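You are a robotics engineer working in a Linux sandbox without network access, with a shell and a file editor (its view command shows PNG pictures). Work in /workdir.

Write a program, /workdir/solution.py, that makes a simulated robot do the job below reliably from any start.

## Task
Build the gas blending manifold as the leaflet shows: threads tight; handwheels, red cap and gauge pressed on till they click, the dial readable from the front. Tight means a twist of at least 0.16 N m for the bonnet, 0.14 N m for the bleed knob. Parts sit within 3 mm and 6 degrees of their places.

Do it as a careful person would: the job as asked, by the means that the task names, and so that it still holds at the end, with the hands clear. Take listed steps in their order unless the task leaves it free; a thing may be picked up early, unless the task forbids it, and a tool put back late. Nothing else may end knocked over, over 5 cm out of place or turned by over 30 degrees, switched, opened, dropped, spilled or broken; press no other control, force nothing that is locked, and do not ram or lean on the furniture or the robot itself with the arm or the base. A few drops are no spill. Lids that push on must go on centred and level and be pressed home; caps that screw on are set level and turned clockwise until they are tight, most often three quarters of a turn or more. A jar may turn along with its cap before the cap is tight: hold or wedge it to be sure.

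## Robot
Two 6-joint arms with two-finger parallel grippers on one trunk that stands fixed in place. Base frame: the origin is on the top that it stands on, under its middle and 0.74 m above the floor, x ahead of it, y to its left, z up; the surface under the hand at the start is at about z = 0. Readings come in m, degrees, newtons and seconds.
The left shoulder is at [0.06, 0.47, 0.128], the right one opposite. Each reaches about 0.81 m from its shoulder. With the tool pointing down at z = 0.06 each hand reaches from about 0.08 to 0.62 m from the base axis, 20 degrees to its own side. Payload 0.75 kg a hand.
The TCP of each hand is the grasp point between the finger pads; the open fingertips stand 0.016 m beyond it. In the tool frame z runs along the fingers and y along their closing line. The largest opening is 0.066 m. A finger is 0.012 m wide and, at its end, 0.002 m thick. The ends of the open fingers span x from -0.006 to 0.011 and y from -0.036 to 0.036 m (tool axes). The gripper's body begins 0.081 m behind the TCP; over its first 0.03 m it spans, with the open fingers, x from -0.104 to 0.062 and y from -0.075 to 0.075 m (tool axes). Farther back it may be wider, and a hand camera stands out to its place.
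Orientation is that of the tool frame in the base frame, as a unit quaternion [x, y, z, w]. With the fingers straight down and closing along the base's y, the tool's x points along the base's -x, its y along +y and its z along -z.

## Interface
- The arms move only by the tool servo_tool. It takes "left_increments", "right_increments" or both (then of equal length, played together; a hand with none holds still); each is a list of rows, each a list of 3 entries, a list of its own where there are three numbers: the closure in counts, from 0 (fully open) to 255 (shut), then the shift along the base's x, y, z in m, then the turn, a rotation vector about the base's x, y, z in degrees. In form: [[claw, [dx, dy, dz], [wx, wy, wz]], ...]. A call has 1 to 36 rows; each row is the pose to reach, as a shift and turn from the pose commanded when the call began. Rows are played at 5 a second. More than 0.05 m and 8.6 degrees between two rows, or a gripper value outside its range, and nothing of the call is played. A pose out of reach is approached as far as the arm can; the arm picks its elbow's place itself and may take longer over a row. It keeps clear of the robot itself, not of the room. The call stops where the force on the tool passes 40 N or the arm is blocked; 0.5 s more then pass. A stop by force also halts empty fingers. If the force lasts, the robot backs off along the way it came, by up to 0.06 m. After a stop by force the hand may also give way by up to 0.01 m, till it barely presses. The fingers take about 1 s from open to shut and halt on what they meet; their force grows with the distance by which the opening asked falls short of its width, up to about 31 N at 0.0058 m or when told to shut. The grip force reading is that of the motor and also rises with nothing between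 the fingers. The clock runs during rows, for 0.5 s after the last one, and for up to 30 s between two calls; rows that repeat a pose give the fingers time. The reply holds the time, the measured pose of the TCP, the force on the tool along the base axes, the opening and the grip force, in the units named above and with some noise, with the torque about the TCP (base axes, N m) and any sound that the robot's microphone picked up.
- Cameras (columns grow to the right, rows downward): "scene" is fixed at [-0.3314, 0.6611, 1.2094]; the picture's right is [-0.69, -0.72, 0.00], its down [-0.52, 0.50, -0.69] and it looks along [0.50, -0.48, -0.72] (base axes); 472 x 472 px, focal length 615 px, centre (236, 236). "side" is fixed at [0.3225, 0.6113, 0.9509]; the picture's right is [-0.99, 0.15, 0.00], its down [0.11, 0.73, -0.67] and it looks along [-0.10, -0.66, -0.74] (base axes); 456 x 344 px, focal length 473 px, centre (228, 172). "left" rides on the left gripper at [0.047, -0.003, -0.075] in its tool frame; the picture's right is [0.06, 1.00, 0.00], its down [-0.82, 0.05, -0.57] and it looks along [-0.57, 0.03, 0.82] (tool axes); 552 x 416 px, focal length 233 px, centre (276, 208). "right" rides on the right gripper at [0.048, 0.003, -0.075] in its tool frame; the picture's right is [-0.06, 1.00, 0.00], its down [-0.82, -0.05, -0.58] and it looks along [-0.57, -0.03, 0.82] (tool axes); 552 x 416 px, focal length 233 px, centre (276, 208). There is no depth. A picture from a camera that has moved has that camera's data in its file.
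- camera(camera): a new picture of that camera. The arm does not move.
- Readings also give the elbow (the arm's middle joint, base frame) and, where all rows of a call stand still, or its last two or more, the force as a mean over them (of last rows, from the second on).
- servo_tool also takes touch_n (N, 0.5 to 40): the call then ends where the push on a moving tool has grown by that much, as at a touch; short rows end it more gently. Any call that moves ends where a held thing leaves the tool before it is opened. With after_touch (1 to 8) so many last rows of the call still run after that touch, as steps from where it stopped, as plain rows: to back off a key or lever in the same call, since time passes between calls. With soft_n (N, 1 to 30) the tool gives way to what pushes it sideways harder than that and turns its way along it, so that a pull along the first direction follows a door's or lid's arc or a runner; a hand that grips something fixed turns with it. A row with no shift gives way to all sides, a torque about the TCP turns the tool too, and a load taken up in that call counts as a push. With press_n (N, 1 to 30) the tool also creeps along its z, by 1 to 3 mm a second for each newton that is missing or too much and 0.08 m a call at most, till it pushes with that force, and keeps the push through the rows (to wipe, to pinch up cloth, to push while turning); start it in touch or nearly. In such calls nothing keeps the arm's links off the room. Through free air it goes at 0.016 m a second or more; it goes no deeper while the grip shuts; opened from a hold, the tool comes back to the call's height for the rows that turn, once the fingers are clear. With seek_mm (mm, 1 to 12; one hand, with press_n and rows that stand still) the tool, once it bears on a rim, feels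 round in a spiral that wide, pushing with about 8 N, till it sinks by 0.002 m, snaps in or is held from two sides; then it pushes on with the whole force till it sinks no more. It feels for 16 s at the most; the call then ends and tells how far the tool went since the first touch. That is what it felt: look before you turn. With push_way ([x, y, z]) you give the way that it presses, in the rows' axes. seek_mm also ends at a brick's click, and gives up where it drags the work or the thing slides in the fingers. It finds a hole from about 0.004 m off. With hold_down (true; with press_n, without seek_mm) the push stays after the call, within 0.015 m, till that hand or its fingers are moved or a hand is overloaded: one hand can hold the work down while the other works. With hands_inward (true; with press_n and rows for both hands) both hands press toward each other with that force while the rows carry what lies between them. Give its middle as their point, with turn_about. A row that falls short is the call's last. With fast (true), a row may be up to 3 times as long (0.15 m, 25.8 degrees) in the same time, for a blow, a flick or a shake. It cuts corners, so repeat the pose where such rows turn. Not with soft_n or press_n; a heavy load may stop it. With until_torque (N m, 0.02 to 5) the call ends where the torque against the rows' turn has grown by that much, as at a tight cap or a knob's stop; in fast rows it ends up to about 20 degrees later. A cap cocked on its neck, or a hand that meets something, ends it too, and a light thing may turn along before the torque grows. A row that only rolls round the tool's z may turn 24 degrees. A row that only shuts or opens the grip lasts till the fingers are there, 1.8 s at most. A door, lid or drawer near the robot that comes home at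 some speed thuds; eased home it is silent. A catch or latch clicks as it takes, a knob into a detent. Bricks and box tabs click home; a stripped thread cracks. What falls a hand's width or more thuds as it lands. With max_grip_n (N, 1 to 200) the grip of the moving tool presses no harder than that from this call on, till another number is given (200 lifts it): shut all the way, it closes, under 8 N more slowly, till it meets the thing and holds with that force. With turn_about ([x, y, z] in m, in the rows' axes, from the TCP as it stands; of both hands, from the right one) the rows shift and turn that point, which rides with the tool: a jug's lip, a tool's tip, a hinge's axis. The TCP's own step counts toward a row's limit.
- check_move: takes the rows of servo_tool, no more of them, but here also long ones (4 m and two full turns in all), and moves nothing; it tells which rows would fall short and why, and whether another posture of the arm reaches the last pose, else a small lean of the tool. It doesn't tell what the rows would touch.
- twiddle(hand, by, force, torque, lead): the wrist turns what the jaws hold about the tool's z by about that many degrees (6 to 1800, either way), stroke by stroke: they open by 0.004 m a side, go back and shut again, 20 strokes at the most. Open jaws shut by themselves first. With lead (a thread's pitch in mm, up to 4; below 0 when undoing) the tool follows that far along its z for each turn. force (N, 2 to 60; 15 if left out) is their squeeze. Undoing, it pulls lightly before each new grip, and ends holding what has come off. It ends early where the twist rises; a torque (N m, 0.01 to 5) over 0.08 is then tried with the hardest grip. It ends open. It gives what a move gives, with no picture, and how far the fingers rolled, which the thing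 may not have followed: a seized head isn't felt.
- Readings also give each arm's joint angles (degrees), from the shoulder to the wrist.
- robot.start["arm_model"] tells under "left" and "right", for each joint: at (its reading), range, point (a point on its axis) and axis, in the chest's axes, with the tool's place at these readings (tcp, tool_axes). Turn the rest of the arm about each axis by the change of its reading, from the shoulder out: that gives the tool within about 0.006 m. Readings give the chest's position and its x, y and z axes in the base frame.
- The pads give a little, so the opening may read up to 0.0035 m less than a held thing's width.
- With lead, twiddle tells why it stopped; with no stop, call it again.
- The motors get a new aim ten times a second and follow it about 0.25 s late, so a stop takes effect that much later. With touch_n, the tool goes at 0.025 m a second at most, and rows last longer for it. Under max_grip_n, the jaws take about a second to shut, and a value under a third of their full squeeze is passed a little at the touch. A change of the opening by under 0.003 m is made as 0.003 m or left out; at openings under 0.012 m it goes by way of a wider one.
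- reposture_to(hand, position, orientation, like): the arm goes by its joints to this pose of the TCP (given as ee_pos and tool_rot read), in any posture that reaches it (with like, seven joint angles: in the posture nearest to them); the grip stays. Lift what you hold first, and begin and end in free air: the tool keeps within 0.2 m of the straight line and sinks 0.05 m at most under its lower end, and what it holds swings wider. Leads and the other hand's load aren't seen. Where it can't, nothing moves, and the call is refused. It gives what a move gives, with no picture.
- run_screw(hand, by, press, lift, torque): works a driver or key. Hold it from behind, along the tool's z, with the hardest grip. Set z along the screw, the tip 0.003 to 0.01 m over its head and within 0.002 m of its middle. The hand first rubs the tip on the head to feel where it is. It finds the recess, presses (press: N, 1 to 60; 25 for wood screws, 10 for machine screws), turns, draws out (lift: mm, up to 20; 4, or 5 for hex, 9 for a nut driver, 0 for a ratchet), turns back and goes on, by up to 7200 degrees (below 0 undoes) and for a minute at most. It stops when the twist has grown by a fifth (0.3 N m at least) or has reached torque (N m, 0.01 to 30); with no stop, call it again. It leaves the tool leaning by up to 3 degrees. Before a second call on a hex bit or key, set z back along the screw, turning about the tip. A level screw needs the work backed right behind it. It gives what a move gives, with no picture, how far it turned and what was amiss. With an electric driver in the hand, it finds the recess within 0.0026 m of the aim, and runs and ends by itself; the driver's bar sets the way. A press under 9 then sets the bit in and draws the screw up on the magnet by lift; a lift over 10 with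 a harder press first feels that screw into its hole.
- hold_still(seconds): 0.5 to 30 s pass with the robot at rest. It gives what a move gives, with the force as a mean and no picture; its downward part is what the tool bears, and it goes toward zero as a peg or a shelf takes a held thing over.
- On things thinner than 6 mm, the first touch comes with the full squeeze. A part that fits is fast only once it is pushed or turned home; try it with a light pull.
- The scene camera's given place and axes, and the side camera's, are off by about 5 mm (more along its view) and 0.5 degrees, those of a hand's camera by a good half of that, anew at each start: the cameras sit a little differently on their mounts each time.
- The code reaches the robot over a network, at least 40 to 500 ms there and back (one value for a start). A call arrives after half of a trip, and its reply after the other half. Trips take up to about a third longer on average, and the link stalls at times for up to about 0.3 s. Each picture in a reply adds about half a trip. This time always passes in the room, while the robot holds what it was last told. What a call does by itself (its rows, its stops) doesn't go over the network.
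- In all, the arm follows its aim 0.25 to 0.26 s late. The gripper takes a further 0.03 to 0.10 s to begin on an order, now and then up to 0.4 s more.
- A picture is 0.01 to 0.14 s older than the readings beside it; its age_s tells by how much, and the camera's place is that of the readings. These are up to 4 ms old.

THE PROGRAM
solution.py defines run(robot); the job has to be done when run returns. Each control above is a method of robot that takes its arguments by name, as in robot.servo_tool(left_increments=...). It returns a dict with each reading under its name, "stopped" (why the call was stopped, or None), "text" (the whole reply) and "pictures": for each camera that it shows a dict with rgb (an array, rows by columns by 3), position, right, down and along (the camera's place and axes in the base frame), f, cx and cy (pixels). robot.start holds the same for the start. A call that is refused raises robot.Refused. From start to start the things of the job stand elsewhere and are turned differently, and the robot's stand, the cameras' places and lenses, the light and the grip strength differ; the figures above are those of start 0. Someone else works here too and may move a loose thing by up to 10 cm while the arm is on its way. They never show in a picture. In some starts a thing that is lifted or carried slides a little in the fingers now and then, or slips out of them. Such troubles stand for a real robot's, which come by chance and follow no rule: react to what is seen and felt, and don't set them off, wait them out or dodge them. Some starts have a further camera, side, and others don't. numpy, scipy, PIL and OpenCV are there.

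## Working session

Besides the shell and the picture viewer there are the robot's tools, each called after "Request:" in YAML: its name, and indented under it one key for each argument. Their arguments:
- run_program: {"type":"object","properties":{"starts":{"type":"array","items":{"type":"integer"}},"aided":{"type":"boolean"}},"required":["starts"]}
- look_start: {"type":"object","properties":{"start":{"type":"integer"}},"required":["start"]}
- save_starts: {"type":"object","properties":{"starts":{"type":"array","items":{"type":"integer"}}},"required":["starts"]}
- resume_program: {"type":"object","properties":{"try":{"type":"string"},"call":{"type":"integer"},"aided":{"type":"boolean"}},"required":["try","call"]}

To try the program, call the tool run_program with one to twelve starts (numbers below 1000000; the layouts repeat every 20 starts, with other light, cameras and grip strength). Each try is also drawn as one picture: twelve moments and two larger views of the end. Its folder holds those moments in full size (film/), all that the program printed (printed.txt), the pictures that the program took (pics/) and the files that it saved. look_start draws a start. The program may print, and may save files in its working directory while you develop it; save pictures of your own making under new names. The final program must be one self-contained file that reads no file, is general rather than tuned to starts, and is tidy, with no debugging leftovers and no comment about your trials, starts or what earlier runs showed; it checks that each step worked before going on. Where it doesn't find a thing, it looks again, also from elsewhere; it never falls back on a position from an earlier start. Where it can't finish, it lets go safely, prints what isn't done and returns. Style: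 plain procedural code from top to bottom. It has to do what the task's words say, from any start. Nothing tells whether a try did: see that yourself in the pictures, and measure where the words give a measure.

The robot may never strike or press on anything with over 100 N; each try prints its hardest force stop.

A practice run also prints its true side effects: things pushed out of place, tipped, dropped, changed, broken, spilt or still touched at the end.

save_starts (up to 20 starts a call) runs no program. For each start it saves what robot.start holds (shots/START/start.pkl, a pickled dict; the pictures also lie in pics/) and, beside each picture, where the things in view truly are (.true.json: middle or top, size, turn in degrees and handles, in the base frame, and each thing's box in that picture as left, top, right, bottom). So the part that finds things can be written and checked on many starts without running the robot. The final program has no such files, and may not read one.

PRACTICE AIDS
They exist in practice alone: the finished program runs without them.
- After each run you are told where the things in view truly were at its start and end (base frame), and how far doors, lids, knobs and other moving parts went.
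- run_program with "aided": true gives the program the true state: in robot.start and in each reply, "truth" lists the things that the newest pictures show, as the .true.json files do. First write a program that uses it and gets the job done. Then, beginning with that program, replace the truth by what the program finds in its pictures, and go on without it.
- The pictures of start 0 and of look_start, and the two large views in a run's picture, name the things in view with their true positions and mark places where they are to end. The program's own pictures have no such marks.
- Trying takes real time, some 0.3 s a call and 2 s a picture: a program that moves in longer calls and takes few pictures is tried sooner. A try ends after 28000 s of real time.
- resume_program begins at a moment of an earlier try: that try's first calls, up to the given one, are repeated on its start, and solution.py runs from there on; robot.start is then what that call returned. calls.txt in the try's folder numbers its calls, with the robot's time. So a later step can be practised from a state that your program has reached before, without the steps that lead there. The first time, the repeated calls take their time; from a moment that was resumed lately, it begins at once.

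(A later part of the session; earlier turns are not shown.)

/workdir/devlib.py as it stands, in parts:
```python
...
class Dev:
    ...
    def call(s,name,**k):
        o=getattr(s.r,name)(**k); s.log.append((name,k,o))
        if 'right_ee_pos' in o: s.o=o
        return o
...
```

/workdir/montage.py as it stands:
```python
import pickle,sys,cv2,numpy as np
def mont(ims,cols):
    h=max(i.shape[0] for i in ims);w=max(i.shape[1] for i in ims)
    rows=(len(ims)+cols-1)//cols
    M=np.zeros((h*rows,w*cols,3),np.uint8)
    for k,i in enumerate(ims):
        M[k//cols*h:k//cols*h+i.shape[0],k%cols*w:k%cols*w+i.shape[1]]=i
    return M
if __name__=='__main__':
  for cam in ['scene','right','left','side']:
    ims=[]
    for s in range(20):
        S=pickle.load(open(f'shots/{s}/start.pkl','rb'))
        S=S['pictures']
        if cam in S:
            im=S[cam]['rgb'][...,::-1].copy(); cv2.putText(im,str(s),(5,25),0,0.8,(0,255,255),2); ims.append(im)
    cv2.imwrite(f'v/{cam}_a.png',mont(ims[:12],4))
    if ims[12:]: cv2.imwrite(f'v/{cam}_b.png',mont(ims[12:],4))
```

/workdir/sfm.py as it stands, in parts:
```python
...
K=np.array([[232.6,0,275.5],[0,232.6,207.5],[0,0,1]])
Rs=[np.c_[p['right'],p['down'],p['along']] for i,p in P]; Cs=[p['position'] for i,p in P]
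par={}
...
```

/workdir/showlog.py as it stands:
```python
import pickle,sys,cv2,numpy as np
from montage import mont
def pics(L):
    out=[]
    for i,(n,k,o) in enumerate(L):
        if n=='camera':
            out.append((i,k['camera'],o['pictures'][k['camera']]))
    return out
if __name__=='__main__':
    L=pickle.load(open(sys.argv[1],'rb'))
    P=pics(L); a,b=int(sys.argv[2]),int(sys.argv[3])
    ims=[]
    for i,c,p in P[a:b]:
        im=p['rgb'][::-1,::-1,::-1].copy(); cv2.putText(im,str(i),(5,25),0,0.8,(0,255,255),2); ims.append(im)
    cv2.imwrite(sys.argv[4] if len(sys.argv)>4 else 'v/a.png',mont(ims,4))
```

```bash
cd /workdir; cat > t3.py <<'E'
import pickle,cv2,numpy as np
from showlog import pics
from scipy.spatial.transform import Rotation as Rot
L=pickle.load(open('runs/003_start0/log.pkl','rb'));S=pickle.load(open('sfm.pkl','rb'))
X=S['X'];m=(abs(X[:,2])<0.02)&(X[:,0]<0.5)&(X[:,0]>0.2)
np.set_printoptions(precision=4,suppress=True)
print(X[m][np.argsort(X[m][:,0])][::2])
ims=[]
for i in (8,18,24,38,33,36):
    im=L[i][2]['pictures']['right']['rgb'][::-1,::-1,::-1]
    im=cv2.resize((255*(im[200:]/255.)**0.7).astype(np.uint8),None,fx=2,fy=2,interpolation=cv2.INTER_CUBIC);ims.append(im)
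from montage import mont
cv2.imwrite('v/a.png',mont(ims,2))
E
python3 t3.py
```

```text
[[ 0.2747 -0.2996  0.0095]
 [ 0.2761 -0.2114  0.0119]
 [ 0.2765 -0.209   0.0112]
 [ 0.2781 -0.2069  0.0117]
 [ 0.2781 -0.2069  0.0118]
 [ 0.2781 -0.2026  0.012 ]
 [ 0.2784 -0.2185  0.0119]
 [ 0.2786 -0.318   0.0117]
 [ 0.2794 -0.1929  0.0116]
 [ 0.2798 -0.3464  0.0123]
 [ 0.2798 -0.3498  0.0122]
 [ 0.2799 -0.311   0.0121]
 [ 0.2799 -0.311   0.0121]
 [ 0.2801 -0.2564  0.0117]
 [ 0.2801 -0.2607  0.0118]
 [ 0.2801 -0.2141  0.0114]
 [ 0.2801 -0.2141  0.0114]
 [ 0.2804 -0.2903  0.012 ]
 [ 0.2805 -0.2585  0.0116]
 [ 0.2807 -0.2268  0.0121]
 [ 0.2809 -0.1987  0.0114]
 [ 0.2812 -0.1868  0.0118]
 [ 0.2813 -0.2741  0.0117]
 [ 0.2813 -0.3295  0.0122]
 [ 0.2814 -0.3136  0.0119]
 [ 0.2814 -0.2191  0.0117]
 [ 0.2815 -0.2836  0.0118]
 [ 0.2816 -0.2835  0.0117]
 [ 0.2817 -0.2726  0.0117]
 [ 0.282  -0.2163  0.0118]
 [ 0.2822 -0.1989  0.0128]
 [ 0.2825 -0.2144  0.0119]
 [ 0.2826 -0.212   0.0118]
 [ 0.2826 -0.2743  0.0119]
 [ 0.2828 -0.3489  0.0127]
 [ 0.2829 -0.1986  0.0117]
 [ 0.2829 -0.1986  0.0116]
 [ 0.283  -0.2621  0.0117]
 [ 0.283  -0.256   0.0119]
 [ 0.2831 -0.2586  0.0117]
 [ 0.2831 -0.2655  0.012 ]
 [ 0.2832 -0.3202  0.012 ]
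 [ 0.2833 -0.2618  0.0114]
 [ 0.2833 -0.3154  0.012 ]
 [ 0.2835 -0.2138  0.0112]
 [ 0.2841 -0.2769  0.0116]
 [ 0.2847 -0.336   0.0122]
 [ 0.285  -0.2148  0.0118]
 [ 0.2851 -0.3136  0.0121]
 [ 0.2851 -0.2655  0.0119]
 [ 0.2852 -0.2655  0.012 ]
 [ 0.2855 -0.2752  0.0121]
 [ 0.2856 -0.2863  0.0118]
 [ 0.2858 -0.2635  0.0117]
 [ 0.2858 -0.2586  0.0119]
 [ 0.286  -0.2565  0.0118]
 [ 0.286  -0.2605  0.0118]
 [ 0.286  -0.2605  0.0119]
 [ 0.2861 -0.2678  0.0117]
 [ 0.2863 -0.347   0.0121]
 [ 0.2864 -0.311   0.0119]
 [ 0.2864 -0.3112  0.0117]
 [ 0.2865 -0.32    0.0121]
 [ 0.2865 -0.3346  0.012 ]
 [ 0.2866 -0.3239  0.012 ]
 [ 0.2871 -0.1987  0.0114]
 [ 0.2872 -0.2619  0.0122]
 [ 0.2876 -0.3179  0.0123]
 [ 0.2894 -0.3055  0.0118]
 [ 0.3253  0.1112  0.0026]
 [ 0.4655 -0.0342  0.0136]
 [ 0.4682 -0.0743  0.0167]
 [ 0.4704 -0.0694  0.0154]
 [ 0.4983 -0.445   0.0003]]
```

View /workdir/v/a.png

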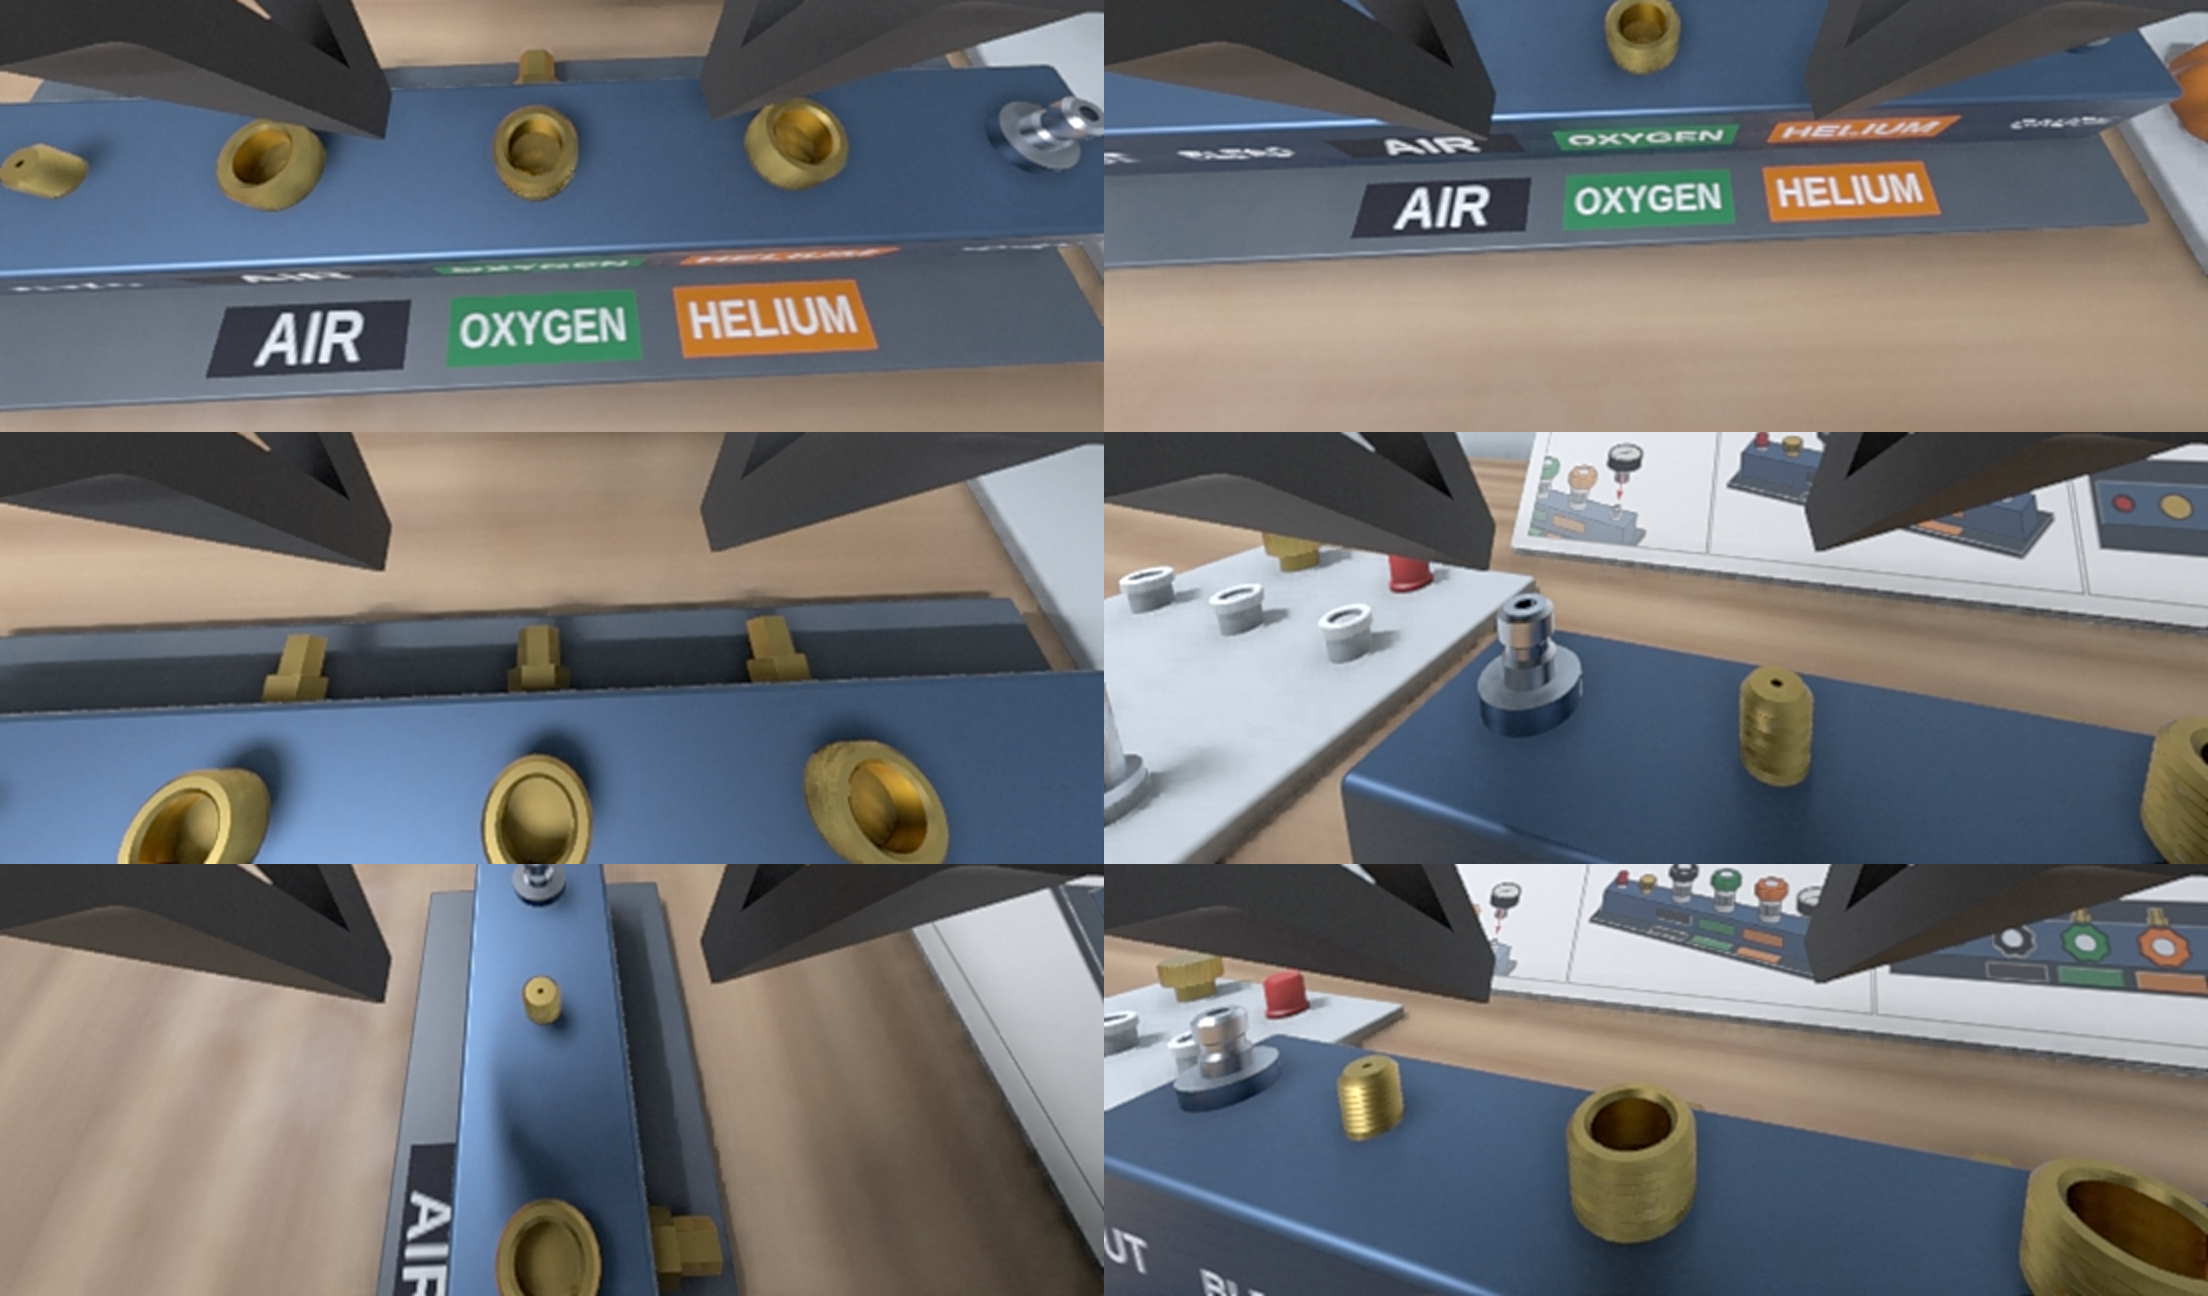

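```bash
cd /workdir; cat > t3.py <<'E'
import pickle,cv2,numpy as np
from showlog import pics
L=pickle.load(open('runs/003_start0/log.pkl','rb'));S=pickle.load(open('sfm.pkl','rb'))
def pose(i): k=S['idx'].index(i); return S['R'][k],S['C'][k]
def ray(i,u,v,off):
    # u,v in the doubled, flipped crops
    u=(u-off[0]+.5)/2-.5; v=(v-off[1]+.5)/2-.5+200
    u=551-u;v=415-v
    R,C=pose(i); d=R@[(u-275.05)/231.1,(v-206.8)/231.1,1]; return C,d/np.linalg.norm(d)
O={8:(0,0),18:(1104,0),24:(0,432),38:(1104,432),33:(0,864),36:(1104,864)}
def tri(*obs):
    A=np.zeros((3,3));b=np.zeros(3)
    for i,u,v in obs:
        C,d=ray(i,u,v,O[i]);M=np.eye(3)-np.outer(d,d);A+=M;b+=M@C
    return np.round(np.linalg.solve(A,b)*1000,1)
def at(i,u,v,z):
    C,d=ray(i,u,v,O[i]);return np.round((C+d*(z-C[2])/d[2])*1000,1)
print('bleed top',tri((8,20,164),(38,1777,683),(33,541,991),(36,1366,1066)))
print('out top',tri((38,1525,604),(36,1217,1013)))
print('air top',tri((8,261,159),(36,1631,1121),(33,549,1268)))
print('oxy top',tri((8,535,146),(18,1643,22),(24,537,822)))
z=0.0118
for n,(u,v) in dict(a1=(225,307),a2=(411,300),a3=(404,369),a4=(206,377),o1=(451,298),o2=(636,290),o3=(641,359),o4=(447,367),h1=(673,288),h2=(856,280),h3=(879,349),h4=(683,357),f1=(0,409),f2=(1100,363)).items(): print(n,at(8,u,v,z))
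print('plate fr',at(18,2146,221,z),'br',at(24,1010,599,z),'bl',at(33,656,884,z),'fl',at(33,432,893,z))
for z in (0.05,0.052,0.054):
  print(z,'top back',at(24,0,715,z),at(24,1100,671,z),at(8,400,89,z),at(8,1050,67,z),'front',at(8,0,277,z),at(8,1000,240,z),at(18,2180,92,z),at(38,1345,778,z), at(36,1275,1036,z))
print('helium top',at(8,803,138,0.066),'gauge',at(8,1083,116,0.069))
E
python3 t3.py
```

```text
bleed top [ 317.7 -153.5   59.7]
out top [ 317.7 -113.    65.5]
air top [ 317.6 -207.4   59.4]
oxy top [ 317.7 -269.4   58.1]
a1 [ 290.6 -181.    11.8]
a2 [ 290.5 -232.6   11.8]
a3 [ 275.1 -232.9   11.8]
a4 [ 275.2 -181.7   11.8]
o1 [ 290.6 -243.8   11.8]
o2 [ 290.7 -295.9   11.8]
o3 [ 275.1 -295.1   11.8]
o4 [ 275.1 -244.1   11.8]
h1 [ 290.9 -306.4   11.8]
h2 [ 291.  -358.7   11.8]
h3 [ 275.1 -358.4   11.8]
h4 [ 275.1 -306.2   11.8]
f1 [ 270.4 -132.    11.8]
f2 [ 270.2 -414.6   11.8]
plate fr [ 271.  -419.7   11.8] br [ 364.7 -420.1   11.8] bl [363.8 -88.9  11.8] fl [269.4 -87.9  11.8]
0.05 top back [ 338.7 -155.3   50. ] [ 338.9 -393.2   50. ] [ 337.1 -233.2   50. ] [ 337.1 -410.1   50. ] front [ 295.8 -153.6   50. ] [ 295.4 -371.9   50. ] [ 296.3 -410.3   50. ] [295.4 -98.8  50. ] [ 333.9 -101.9   50. ]
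0.052 top back [ 338.5 -157.4   52. ] [ 338.6 -391.    52. ] [ 336.1 -233.9   52. ] [ 336.2 -407.7   52. ] front [ 295.5 -155.7   52. ] [ 295.2 -370.1   52. ] [ 295.4 -407.8   52. ] [ 294.  -100.9   52. ] [ 331.4 -106.3   52. ]
0.054 top back [ 338.3 -159.5   54. ] [ 338.4 -388.9   54. ] [ 335.1 -234.6   54. ] [ 335.2 -405.3   54. ] front [ 295.3 -157.8   54. ] [ 295.  -368.4   54. ] [ 294.6 -405.3   54. ] [ 292.7 -103.    54. ] [ 328.8 -110.7   54. ]
helium top [ 314.6 -327.2   66. ] gauge [ 316.2 -386.6   69. ]
```

```bash
cd /workdir; mkdir -p src; cat > src/a_head.py <<'E'
import cv2
import numpy as np
from scipy.spatial.transform import Rotation


# ---------------------------------------------------------------- poses

def turn(axis, degrees):
    """The 4 x 4 pose that turns about the x (0), y (1) or z (2) axis."""
    pose = np.eye(4)
    i, j = (axis + 1) % 3, (axis + 2) % 3
    pose[i, i] = pose[j, j] = np.cos(np.radians(degrees))
    pose[j, i] = np.sin(np.radians(degrees))
    pose[i, j] = -pose[j, i]
    return pose


def shift(x, y, z):
    pose = np.eye(4)
    pose[:3, 3] = x, y, z
    return pose


def nudge(step):
    """The pose for a shift (mm) and a rotation vector (degrees)."""
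    pose = shift(*step[:3])
    pose[:3, :3] = Rotation.from_rotvec(step[3:], degrees=True).as_matrix()
    return pose


def gap(a, b):
    """The shift and the rotation vector that lead from pose a to pose b."""
    spin = Rotation.from_matrix(b[:3, :3] @ a[:3, :3].T).as_rotvec(degrees=True)
    return np.r_[b[:3, 3] - a[:3, 3], spin]


def inv(pose):
    return np.linalg.inv(pose)


def carry(pose, points):
    return np.asarray(points, float) @ pose[:3, :3].T + pose[:3, 3]


def unit(v):
    return v / (np.linalg.norm(v, axis=-1, keepdims=True) + 1e-12)


def heading(pose):
    return np.degrees(np.arctan2(pose[1, 0], pose[0, 0]))


def wrap(degrees):
    return (degrees + 180) % 360 - 180
E
cat > src/b_vis.py <<'E'


# ---------------------------------------------------------------- shapes and outline fitting

def loft(rings, tint=None, group=None, weight=1.0, spacing=2.0):
    """A convex solid through counter-clockwise rings; a single ring is a flat marking.

    Its edges are sampled, each sample with the two faces that meet there. The tint is the
    mix of red, green and blue that is higher inside the outline than outside; a tint of
    zeros takes any change of colour, and None makes a solid that only hides others.
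    """
    rings = np.array(rings, float)
    ahead = np.roll(rings, -1, axis=1)
    up = unit(np.cross(rings[0] - rings[0].mean(0), ahead[0] - rings[0].mean(0)).sum(0))
    n = rings.shape[1]
    sides = unit(np.cross(ahead[1:] - rings[:-1], rings[1:] - ahead[:-1]))
    faces = np.concatenate([np.tile(-up, (1, n, 1)), sides, np.tile(up, (1, n, 1))])
    start = np.concatenate([rings, rings[:-1]]).reshape(-1, 3)
    end = np.concatenate([ahead, rings[1:]]).reshape(-1, 3)
    one = np.concatenate([faces[:-1], sides]).reshape(-1, 3)
    other = np.concatenate([faces[1:], np.roll(sides, 1, axis=1)]).reshape(-1, 3)
    length = np.linalg.norm(end - start, axis=1)
    count = np.ceil(length / spacing - 0.013).astype(int).clip(1)
    edge = np.repeat(np.arange(len(start)), count)
    along = (np.arange(len(edge)) - np.repeat(np.cumsum(count) - count, count) + 0.5) / count[edge]
    normals = np.vstack([sides.reshape(-1, 3), -up, up])
    corners = rings.reshape(-1, 3)
    middle = corners.mean(0)
    return dict(points=start[edge] + along[:, None] * (end - start)[edge],
                tangents=unit(end - start)[edge], one=one[edge], other=other[edge],
                weights=weight * (length / count)[edge] / spacing, normals=normals,
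                offsets=(corners @ normals.T).max(0), middle=middle, flat=len(rings) == 1,
                radius=np.linalg.norm(corners - middle, axis=1).max(), tint=tint, group=group)


def circle(x, y, z, radius, n=32):
    a = np.arange(n) * 2 * np.pi / n
    return np.c_[x + radius * np.cos(a), y + radius * np.sin(a), np.full(n, z)]


def rectangle(x0, x1, y0, y1, z):
    return [(x0, y0, z), (x1, y0, z), (x1, y1, z), (x0, y1, z)]


def moved(solids, pose, **changes):
    """The solids put at a pose."""
    spin, out = pose[:3, :3].T, []
    for s in solids:
        s = dict(s, points=carry(pose, s["points"]), middle=carry(pose, s["middle"]), **changes)
        for key in ("tangents", "one", "other", "normals"):
            s[key] = s[key] @ spin
        s["offsets"] = s["offsets"] + s["normals"] @ pose[:3, 3]
        out.append(s)
    return out


def pixels(view, points):
    """Where points, given in the camera's axes, lie in the picture."""
    return points[..., :2] / np.maximum(points[..., 2:], 1e-3) * view["f"] + view["centre"]


def entry_depth(solid, points, margin):
    """How far towards each point (as a share of the way) the line of sight enters the solid."""
    depth = np.full(len(points), np.inf)
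    miss = np.linalg.norm(np.cross(unit(points), solid["middle"]), axis=1)
    near = miss < solid["radius"] + 2 * margin
    slope = points[near] @ solid["normals"].T
    cross = (solid["offsets"] + margin) / np.where(np.abs(slope) < 1e-9, 1e-9, slope)
    enter = np.where(slope < 0, cross, 0).max(1)
    leave = np.where(slope < 0, np.inf, cross).min(1)
    depth[near] = np.where(enter < leave, enter, np.inf)
    return depth


def outline(view, solids, pose, screens=()):
    """The visible outline samples of solids that stand at a pose in the camera's axes."""
    solids = moved(solids, pose)
    height, width = view["rgb"].shape[:2]
    found = []
    for number, s in enumerate(solids):
        if s["tint"] is None:
            continue
        p = s["points"]
        back, front = (p * s["one"]).sum(1) > 0, (p * s["other"]).sum(1) < 0
        keep = back & front if s["flat"] else back == front
        at = pixels(view, p)
        keep &= (p[:, 2] > 15) & (at > 3).all(1) & (at < [width - 4, height - 4]).all(1)
        index = np.flatnonzero(keep)
        across = np.cross(p[index], s["tangents"][index])
        across *= -np.sign(across @ s["middle"])[:, None]
        seen = np.linalg.norm(across, axis=1) / np.linalg.norm(p[index], axis=1)
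        found.append(np.c_[p[index], unit(across[:, :2]), np.tile(s["tint"], (len(index), 1)),
                           s["weights"][index] * seen, np.full(len(index), number), index])
    found = np.vstack(found)
    points, owner = found[:, :3], found[:, 9].astype(int)
    outside = points + 0.003 * points[:, 2:] * np.c_[found[:, 3:5], np.zeros(len(found))]
    keep = np.ones(len(found), bool)
    for number, s in enumerate(solids):
        if not s["flat"]:
            kin = np.array([s["group"] is not None and t["group"] == s["group"] for t in solids])
            depth = entry_depth(s, outside, 0.0)
            keep &= (owner == number) | (depth > np.where(kin[owner], 1e3, 0.985))
    for s in screens:
        keep &= entry_depth(s, points, s.get("margin", 1.0)) > 1.0
    found = found[keep]
    return dict(points=found[:, :3], normals=found[:, 3:5], tints=found[:, 5:8],
                weights=found[:, 8], owner=owner[keep], index=found[:, 10].astype(int))


def edge_profiles(view, line, reach):
    """The strength of the expected edge along each sample's normal, every half pixel."""
    steps = np.arange(-reach - 1, reach + 1.25, 0.5)
    at = pixels(view, line["points"])[:, None] + steps[None, :, None] * line["normals"][:, None]
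    colours = cv2.remap(view["smooth"], at.astype(np.float32), None, cv2.INTER_CUBIC,
                        borderMode=cv2.BORDER_REPLICATE)
    change = colours[:, :-4] + colours[:, 1:-3] - colours[:, 3:-1] - colours[:, 4:]
    strength = np.where(line["tints"].any(1)[:, None], (change * line["tints"][:, None]).sum(2),
                        np.linalg.norm(change, axis=2) / 2.5)
    level = 12 + cv2.blur(colours.mean(2), (13, 1))[:, 2:-2]
    peak = np.zeros_like(strength)
    a, b, c = strength[:, :-2], strength[:, 1:-1], strength[:, 2:]
    top = (b > a) & (b >= c) & (b > 0)
    peak[:, 1:-1] = np.where(top, b, 0) / level[:, 1:-1]
    place = np.tile(steps[2:-2], (len(at), 1))
    place[:, 1:-1] += np.where(top, 0.25 * (a - c) / np.minimum(a - 2 * b + c, -1e-6), 0)
    return place, peak ** 2 / (peak ** 2 + 0.2 ** 2)


def outline_slopes(view, line, pivot):
    """How each sample moves along its normal when the solids shift or turn about the pivot."""
    p, n = line["points"], line["normals"]
    pull = np.c_[n, -(n * p[:, :2]).sum(1) / p[:, 2]] * (view["f"] / p[:, 2:])
    return np.c_[pull, np.radians(np.cross(p - pivot, pull))]


def fit_outline(view, solids, pose, spread, reaches, screens=(), pivot=(0, 0, 0)):
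    """Moves solids from a guessed pose (in the camera's axes) till their outline lies on edges.

    The spread says how far off the guess may be along and about the solids' own axes, about
    the pivot. The result holds the pose, the share of the outline that was found and its length.
    """
    guess = pose @ shift(*pivot)
    axes = np.kron(np.eye(2), guess[:3, :3])
    prior = axes @ np.diag(1 / np.square(spread, dtype=float)) @ axes.T
    for reach in reaches:
        line = outline(view, solids, pose, screens)
        if len(line["points"]) < 6:
            return dict(pose=pose, share=0.0, length=0.0, line=line, hit=line["weights"] * 0,
                        covariance=np.linalg.inv(prior))
        place, strength = edge_profiles(view, line, reach)
        centre = carry(pose, pivot)
        slopes = outline_slopes(view, line, centre)
        off = gap(guess, pose @ shift(*pivot))
        step, rows = np.zeros(6), np.arange(len(place))
        for width in np.geomspace(reach / 1.5, max(0.6, reach / 8), 8):
            score = strength / (1 + ((place - (slopes @ step)[:, None]) / width) ** 2) ** 2
            best = score.argmax(1)
            hit, target = score[rows, best], place[rows, best]
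            weights = hit * line["weights"] / max(width, 1.0) ** 2
            normal = slopes.T @ (slopes * weights[:, None]) + prior
            step = np.linalg.solve(normal, slopes.T @ (weights * target) - prior @ off)
        pose = shift(*centre) @ nudge(step) @ shift(*-centre) @ pose
    length = line["weights"].sum()
    return dict(pose=pose, share=hit @ line["weights"] / length, length=length, line=line, hit=hit,
                covariance=np.linalg.inv(normal), error=target - slopes @ step)


def make_view(picture):
    axes = np.eye(4)
    axes[:3, :3] = Rotation.from_matrix(np.c_[picture["right"], picture["down"], picture["along"]]).as_matrix()
    axes[:3, 3] = 1000 * np.asarray(picture["position"])
    rgb = np.asarray(picture["rgb"])
    return dict(rgb=rgb, smooth=cv2.GaussianBlur(rgb.astype(np.float32), (0, 0), 0.7), read=axes,
                f=picture["f"], centre=np.array([picture["cx"], picture["cy"]]) - 0.5)
E
cat > dev.py <<'E'
import pickle,glob,sys
exec(open('/workdir/src/a_head.py').read()); exec(open('/workdir/src/b_vis.py').read())
from montage import mont
np.set_printoptions(precision=2,suppress=True,linewidth=180)
def load(run):
    L=pickle.load(open(f'/workdir/runs/{run}/log.pkl','rb')); out=[];last=None
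    for i,(n,k,o) in enumerate(L):
        if 'right_ee_pos' in o: last=o
        if n=='camera':
            h=k['camera']
            if h in('left','right'):
                v=make_view(o['pictures'][h]); v.update(hand=h,i=i,o=last,run=run,width=1000*last[h+'_grip_width']); out.append(v)
    return out
def draw(view,fits,scale=2,gamma=0.75,crop=None,text=''):
    im=(255*(view['rgb'][...,::-1]/255.)**gamma).astype(np.uint8)
    im=cv2.resize(im,None,fx=scale,fy=scale,interpolation=cv2.INTER_CUBIC)
    for f in fits:
        l=f['line'] if 'line' in f else f
        hit=f.get('hit',np.ones(len(l['points'])))
        for p,h in zip(pixels(view,l['points']),hit):
            cv2.circle(im,tuple(np.round(((p+.5)*scale-.5)*8).astype(int).tolist()),4 if scale<3 else 7,(0,255,0) if h>0.4 else (255,0,255),-1,cv2.LINE_AA,3)
    if crop is not None:
        c=((np.array(crop[:2])+.5)*scale).astype(int); r=int(crop[2]*scale)
        im=cv2.copyMakeBorder(im,r,r,r,r,cv2.BORDER_CONSTANT); c=np.clip(c,0,[im.shape[1]-2*r,im.shape[0]-2*r]); im=im[c[1]:c[1]+2*r,c[0]:c[0]+2*r]
    im=im[::-1,::-1].copy(); cv2.putText(im,text,(4,16),0,0.5,(0,255,255),1,cv2.LINE_AA)
    return im
E
cat > t4.py <<'E'
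from dev import *
# fingertips: crops of open, half and shut fingers
V=load('003_start0')
ims=[]
for i in (2,91,89,87):
    v=[v for v in V if v['i']==i][0]; print(v['width'])
    im=(255*(v['rgb'][::-1,::-1,::-1]/255.)**0.55).astype(np.uint8)[:300]
    ims.append(cv2.resize(im,None,fx=2,fy=2,interpolation=cv2.INTER_CUBIC))
cv2.imwrite('v/a.png',mont(ims,2))
E
python3 t4.py
```

```text
66.0
33.0
14.0
0.0
```

View /workdir/v/a.png

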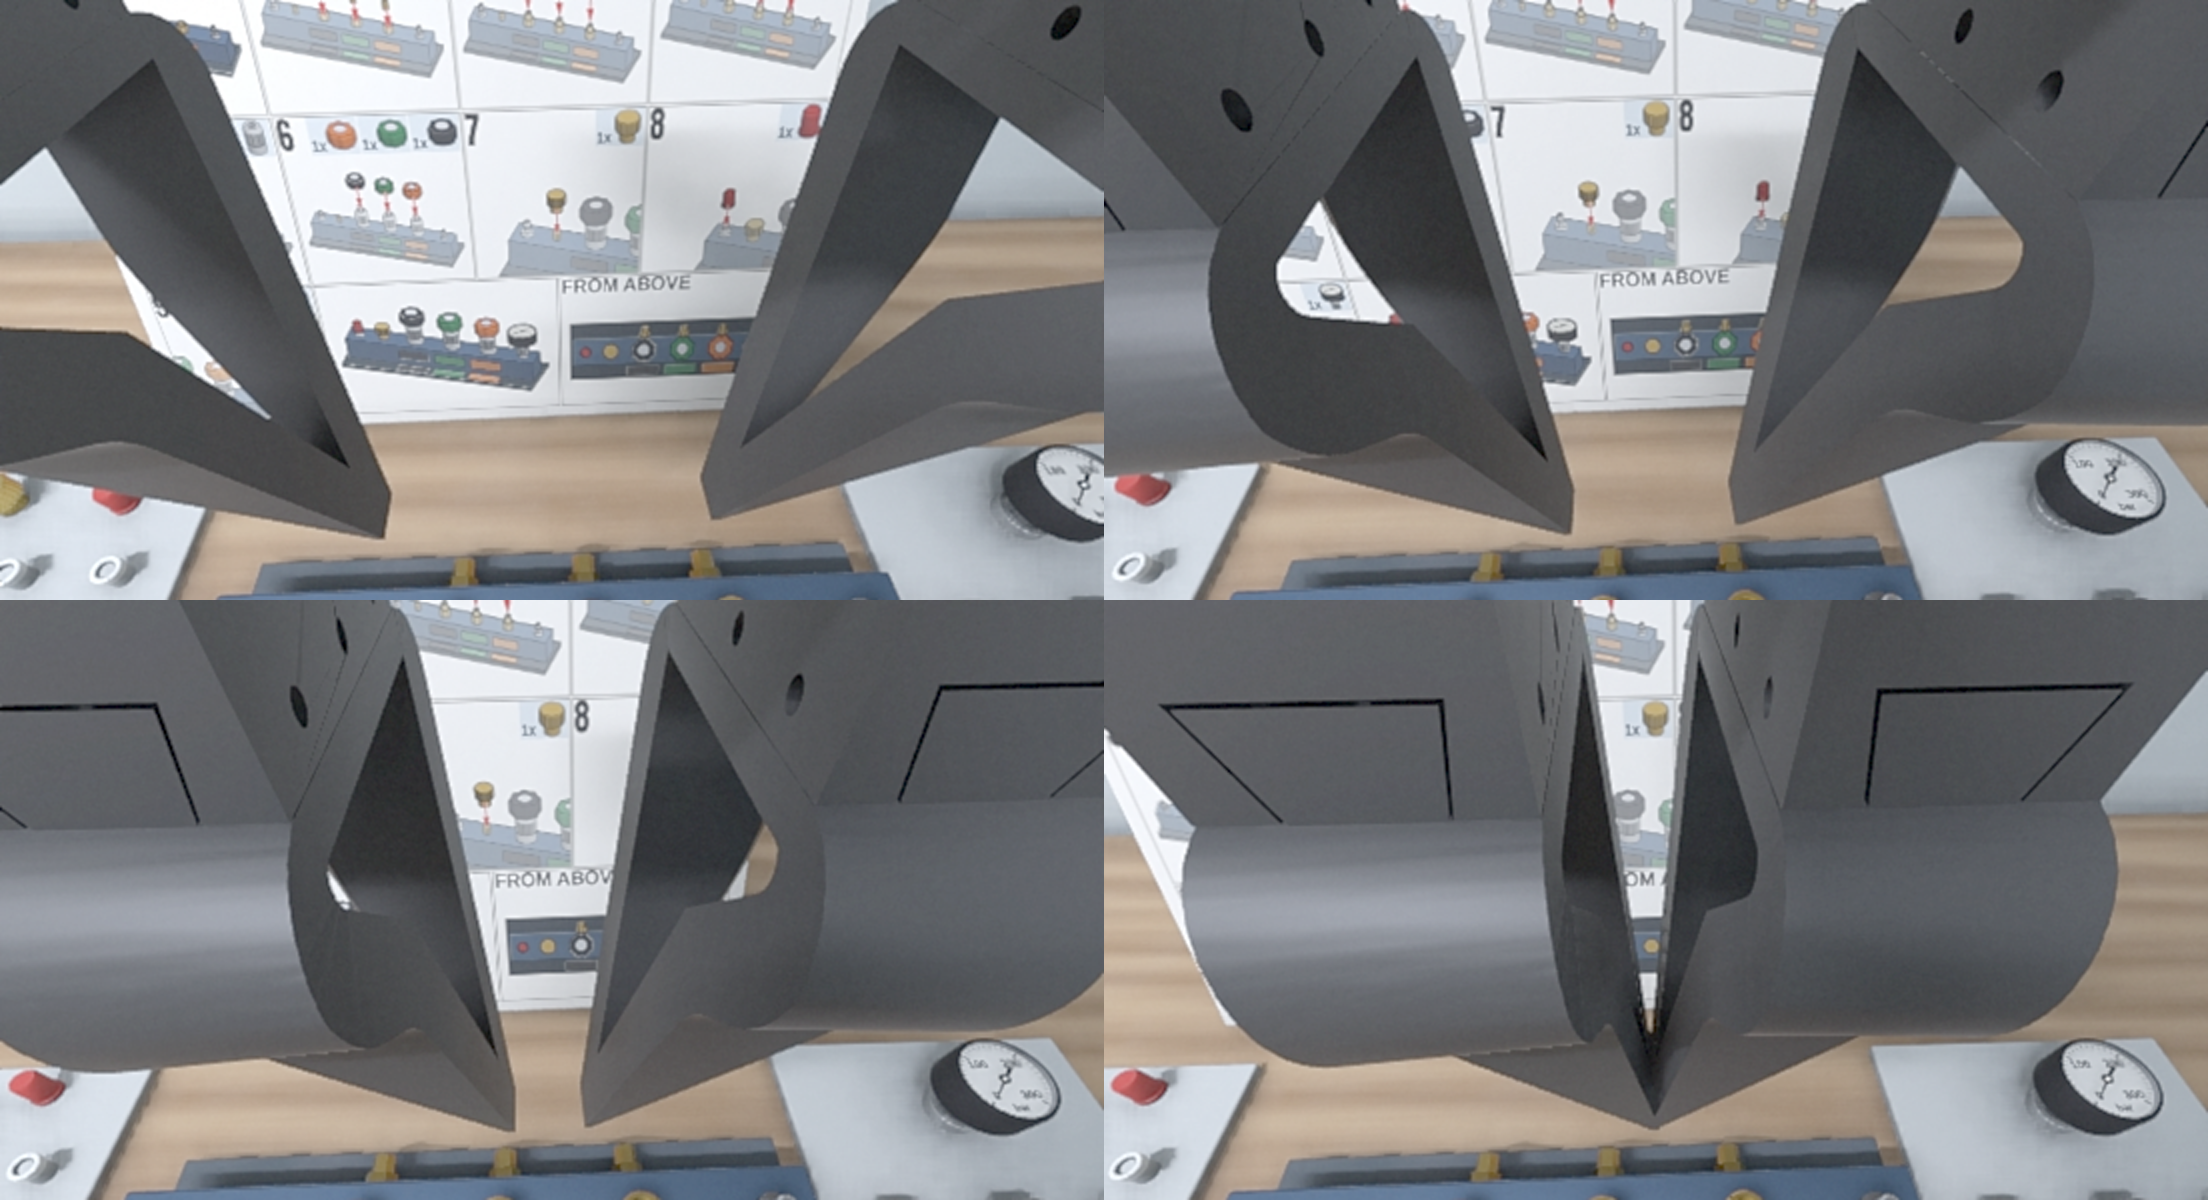

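```bash
cd /workdir; cat > t4.py <<'E'
from dev import *
V=load('003_start0')
v=V[0]
Rt=Rotation.from_quat(v['o']['right_tool_rot']).as_matrix()
Rc=Rt.T@v['read'][:3,:3]; print(Rc,Rt.T@(v['read'][:3,3]-1000*np.array(v['o']['right_ee_pos'])))
def ray(u,w):
    u=551-((u+.5)/2-.5); w=415-((w+.5)/2-.5)
    return unit(Rc@[(u-275.5)/232.6,(w-207.5)/232.6,1])
def tri(sign,obs):
    A=np.zeros((3,3));b=np.zeros(3)
    for wd,u,w in obs:
        d=ray(u,w);M=np.eye(3)-np.outer(d,d);A+=M;b+=M@np.array([0,-sign*wd/2,0])
    return np.linalg.solve(A,b)
print('far L',tri(1,[(66,391,494),(33,470,492),(14,515,490)]),'far R',tri(-1,[(66,702,475),(33,626,483),(14,581,485)]))
print('near L',tri(1,[(66,384,538),(33,467,534),(14,513,531)]),'near R',tri(-1,[(66,713,519),(33,634,524),(14,587,528)]))
print('apex L',tri(1,[(66,153,60),(33,314,58),(14,403,57),(0,479,55)]),'R',tri(-1,[(66,900,45),(33,755,50),(14,669,50),(0,596,52)]))
print('win L',tri(1,[(66,350,467),(33,442,460),(14,497,458)]),'R',tri(-1,[(66,742,446),(33,652,452),(14,598,453)]))
print('knee L',tri(1,[(66,120,442),(33,306,434),(14,415,428),(0,502,425)]),'R',tri(-1,[(66,975,402),(33,795,411),(14,700,416),(0,610,420)]))
print('edge L',tri(1,[(66,213,75),(33,349,75),(14,423,75),(0,490,75)]),'R',tri(-1,[(66,838,75),(33,716,75),(14,650,75),(0,583,75)]))
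print('low L',tri(1,[(66,0,470),(33,210,470),(14,320,470),(0,410,470)]))
print('base L',tri(1,[(33,117,225),(14,294,218),(0,440,213)]),'R',tri(-1,[(33,976,198),(14,819,205),(0,681,207)]))
print('bulge L',tri(1,[(33,220,450),(14,365,446),(0,485,440)]))
for run in ['003_start0']+[f'005_start{s}' for s in (1,2,5,9,10,13)]:
  for h in('left','right'):
    v=[v for v in load(run) if v['hand']==h][0]
    Rt=Rotation.from_quat(v['o'][h+'_tool_rot']).as_matrix()
    print(run,h,Rotation.from_matrix(Rt.T@v['read'][:3,:3]).as_euler('xyz',degrees=True),Rt.T@(v['read'][:3,3]-1000*np.array(v['o'][h+'_ee_pos'])),v['f'],v['rgb'].shape)
E
python3 t4.py
```

```text
[[-0.06 -0.82 -0.57]
 [ 1.   -0.05 -0.03]
 [-0.   -0.57  0.82]] [ 46.7    2.65 -74.38]
far L [-44.24  -1.85  89.53] far R [-44.2   -1.84  88.84]
near L [-35.54  -1.29  90.94] near R [-35.3   -2.33  90.49]
apex L [-59.37   4.48  18.16] R [-59.43  -8.69  18.25]
win L [-42.18   0.42  72.66] R [-41.39  -3.79  71.65]
knee L [-23.39   3.39  34.31] R [-22.87  -6.88  33.82]
edge L [-68.07   4.1   22.66] R [-68.83  -8.79  23.78]
low L [-19.91  10.77  34.01]
base L [-22.99   4.65  13.86] R [-23.04  -8.53  14.09]
bulge L [-15.99   3.47  25.04]
003_start0 left [-35.16   0.    86.55] [ 48.48  -2.75 -74.64] 232.6 (416, 552, 3)
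003_start0 right [-35.06   0.04  93.44] [ 46.7    2.65 -74.38] 232.6 (416, 552, 3)
005_start1 left [-35.15  -0.06  86.63] [ 47.34  -2.45 -74.65] 232.6 (416, 552, 3)
005_start1 right [-35.11  -0.01  93.39] [ 48.16   2.9  -74.83] 232.6 (416, 552, 3)
005_start2 left [-35.13   0.05  86.55] [ 47.09  -3.33 -74.39] 232.6 (416, 552, 3)
005_start2 right [-35.06   0.04  93.41] [ 47.21   3.71 -74.69] 232.6 (416, 552, 3)
005_start5 left [-35.04  -0.09  86.55] [ 48.15  -2.76 -74.24] 232.6 (416, 552, 3)
005_start5 right [-35.11  -0.04  93.46] [ 46.85   2.35 -74.59] 232.6 (416, 552, 3)
005_start9 left [-35.1    0.1   86.63] [ 48.04  -2.8  -75.03] 232.6 (416, 552, 3)
005_start9 right [-35.15   0.04  93.6 ] [ 47.09   2.43 -74.6 ] 232.6 (416, 552, 3)
005_start10 left [-35.12  -0.05  86.55] [ 48.43  -2.54 -74.84] 232.6 (416, 552, 3)
005_start10 right [-35.17  -0.11  93.49] [ 47.03   2.58 -74.73] 232.6 (416, 552, 3)
005_start13 left [-35.12   0.02  86.44] [ 47.44  -3.6  -74.64] 232.6 (416, 552, 3)
005_start13 right [-35.04  -0.01  93.37] [ 47.15   3.8  -74.65] 232.6 (416, 552, 3)
```

```bash
cd /workdir; cat >> dev.py <<'E'
def refine(items,build,par,free,iters=4,reaches=(2.5,),prior=3.0,spread=(30,30,30,10,10,10),verbose=True):
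    """items: dicts with view, pose, screens, key, arg. Joint fit of named parameters and poses."""
    par=dict(par)
    for it in range(iters):
        cache={}
        def get(arg):
            if arg not in cache:
                S=build(par,arg); D=[]
                for n in free:
                    q=dict(par);q[n]+=1e-4;T=build(q,arg)
                    D.append(np.vstack([(t['points']-s['points'])/1e-4 for s,t in zip(S,T)]))
                cache[arg]=(S,np.array(D),np.cumsum([0]+[len(s['points']) for s in S]))
            return cache[arg]
        G={};errs=[]
        for I in items:
            S,D,off=get(I.get('arg'));v=I['view']
            l=outline(v,S,I['pose'],I.get('screens',()))
            if len(l['points'])<6: continue
            place,st=edge_profiles(v,l,reaches[min(it,len(reaches)-1)]);wd=max(0.8,reaches[min(it,len(reaches)-1)]/3)
            sc=st/(1+(place/wd)**2)**2;b=sc.argmax(1);r=np.arange(len(b));hit=sc[r,b];e=place[r,b];w=hit*l['weights']
            J=outline_slopes(v,l,I['pose'][:3,3]);K=np.einsum('knj,nj->nk',D[:,off[l['owner']]+l['index']],J[:,:3]@I['pose'][:3,:3])
            G.setdefault(I.get('key',id(I)),[]).append((I,J,K,w,e));I['fit']=dict(line=l,hit=hit,error=e,share=w.sum()/l['weights'].sum());errs.append((w@e**2,w.sum(),l['weights'].sum()))
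        H=np.eye(len(free))/prior**2;g=np.zeros(len(free));st={}
        for k,gr in G.items():
            J,K,w,e=[np.concatenate([x[i] for x in gr]) for i in range(1,5)]
            ax=np.kron(np.eye(2),gr[0][0]['pose'][:3,:3])
            A=np.linalg.inv(J.T@(J*w[:,None])+ax@np.diag(1/np.square(spread,dtype=float))@ax.T);B=J.T@(K*w[:,None]);c=J.T@(w*e)
            H+=K.T@(K*w[:,None])-B.T@A@B;g+=K.T@(w*e)-B.T@A@c;st[k]=(A,B,c)
        d=np.linalg.solve(H,g)
        for n,x in zip(free,d): par[n]+=x
        for k,gr in G.items():
            A,B,c=st[k];s=A@(c-B@d)
            for x in gr:
                I=x[0];c0=I['pose'][:3,3];I['pose']=shift(*c0)@nudge(s)@shift(*-c0)@I['pose']
        errs=np.array(errs).sum(0)
        if verbose: print(it,'rms',round(np.sqrt(errs[0]/errs[1]),3),'share',round(errs[1]/errs[2],3),'step',round(abs(d).max(),3))
    sd=np.sqrt(np.diag(np.linalg.inv(H)))
    print({n:(round(float(par[n]),2),round(float(s),2)) for n,s in zip(free,sd)})
    return par
def nominal_cam(h):
    T=np.eye(4);s=1 if h=='right' else -1
    T[:3,:3]=Rotation.from_euler('xyz',[-35.12,0,90+s*3.45],degrees=True).as_matrix();T[:3,3]=47.5,2.9*s,-74.65
    return T
def start_views(s):
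    S=pickle.load(open(f'/workdir/shots/{s}/start.pkl','rb'));out=[]
    for h in('left','right'):
        v=make_view(S['pictures'][h]);v.update(hand=h,i=0,o=S,run=f's{s}',width=66.);out.append(v)
    return out
E
cat > t5.py <<'E'
from dev import *
DARK=(-1/3,-1/3,-1/3)
def fingers(p,w):
    out=[]
    def ring(t):
        a=np.array([(p['x0'],p['y0'],p['z0']),(p['x1'],p['y1'],16),(p['x1'],p['t'],16),(p['x0'],p['t'],p['z0'])])
        b=np.array([(p['xa'],p['yi'],-45),(p['xb'],p['yi'],-45),(p['xb'],p['yo'],-45),(p['xa'],p['yo'],-45)])
        return a+t*(b-a)+[0,w/2,0]
    for s in(1,-1):
        r=np.array([ring(0.55),ring(0)])*[1,s,1]
        S=loft(r[:,::s],DARK,'fingers',spacing=0.8)
        S['weights']=S['weights']*(S['points'][:,2]>-16)
        out.append(S)
    return out
par=dict(x0=3.1,z0=14.5,x1=11.9,y0=0,y1=0.2,t=1.0,xa=-19,xb=24,yi=5.5,yo=36)
items=[]
for s in range(20):
    for v in start_views(s):
        f=fit_outline(v,fingers(par,66),inv(nominal_cam(v['hand'])),(4,4,4,.01,.01,.01),(25,12,6,3))
        items.append(dict(view=v,pose=f['pose'],arg=66.,key=(s,v['hand'])))
for s in (0,1,2,5,9,10,13):
    for v in load('003_start0' if s==0 else f'005_start{s}'):
        if v['width']>10 and (v['width']<60 or v['i']%5==0):
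            items.append(dict(view=v,pose=[I for I in items if I['key']==(s,v['hand'])][0]['pose'].copy(),arg=round(v['width']),key=(s,v['hand'])))
par=refine(items,fingers,par,['x0','z0','y0','y1','xa','xb','yi','yo'],iters=12,reaches=(8,8,6,5,4,3,2.5),spread=(3,3,3,.3,.3,.3))
for h in('left','right'):
    A=np.array([gap(nominal_cam(h),inv(I['pose'])) for I in items[:40] if I['view']['hand']==h]);print(h,A.mean(0),A.std(0));print(A[:8])
cv2.imwrite('v/a.png',mont([draw(I['view'],[I['fit']])[250:650] for I in (items[0],items[1],items[-1],[I for I in items if I['arg']==14][0],[I for I in items if I['arg']==33][2],items[9])],2))
E
python3 t5.py
```

```text
0 rms 0.685 share 0.778 step 4.411
1 rms 0.417 share 0.857 step 0.956
2 rms 0.316 share 0.857 step 0.746
3 rms 0.257 share 0.856 step 0.624
4 rms 0.219 share 0.847 step 0.324
5 rms 0.186 share 0.827 step 0.183
6 rms 0.168 share 0.812 step 0.123
7 rms 0.163 share 0.814 step 0.043
8 rms 0.16 share 0.816 step 0.038
9 rms 0.157 share 0.818 step 0.038
10 rms 0.155 share 0.819 step 0.052
11 rms 0.154 share 0.82 step 0.034
{'x0': (1.85, 0.12), 'z0': (16.19, 0.29), 'y0': (-0.07, 0.06), 'y1': (-0.08, 0.07), 'xa': (-20.5, 0.41), 'xb': (23.87, 0.2), 'yi': (6.18, 0.2), 'yo': (28.94, 0.7)}
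left [ 2.78 -0.39  0.66 -0.18 -0.03 -0.16] [2.22 1.54 3.7  0.18 0.14 0.52]
[[ 7.34 -0.82 -4.82 -0.16 -0.17 -0.16]
 [ 3.72 -2.19  2.38 -0.03  0.06 -0.09]
 [ 4.58  2.05  0.86 -0.04 -0.17 -0.01]
 [ 2.02 -1.68 -2.38 -0.06 -0.24 -0.14]
 [ 3.07 -0.65  1.86 -0.28 -0.17 -0.12]
 [ 0.96  2.03  0.64 -0.22  0.03 -0.28]
 [ 0.62 -2.51  2.45 -0.27  0.24 -0.  ]
 [ 1.46  3.69  4.89  0.43 -0.1   1.48]]
right [ 1.65  0.01  2.03  0.08  0.01 -0.05] [1.87 2.33 3.61 0.3  0.16 0.7 ]
[[-0.65 -0.76  0.91  0.21  0.05  0.01]
 [ 1.03 -0.92  0.49  0.41 -0.07 -0.13]
 [ 1.56 -4.52 10.19 -0.61 -0.04 -1.49]
 [ 3.65  0.95 -0.25  0.18  0.17  0.24]
 [ 3.86  1.41 -2.77  0.13 -0.03  0.18]
 [ 5.27  2.62 -3.49  0.54  0.15  0.15]
 [-0.77  0.94  0.57 -0.06  0.32  0.27]
 [ 1.8  -0.74  0.68 -0.22 -0.13  0.32]]
```

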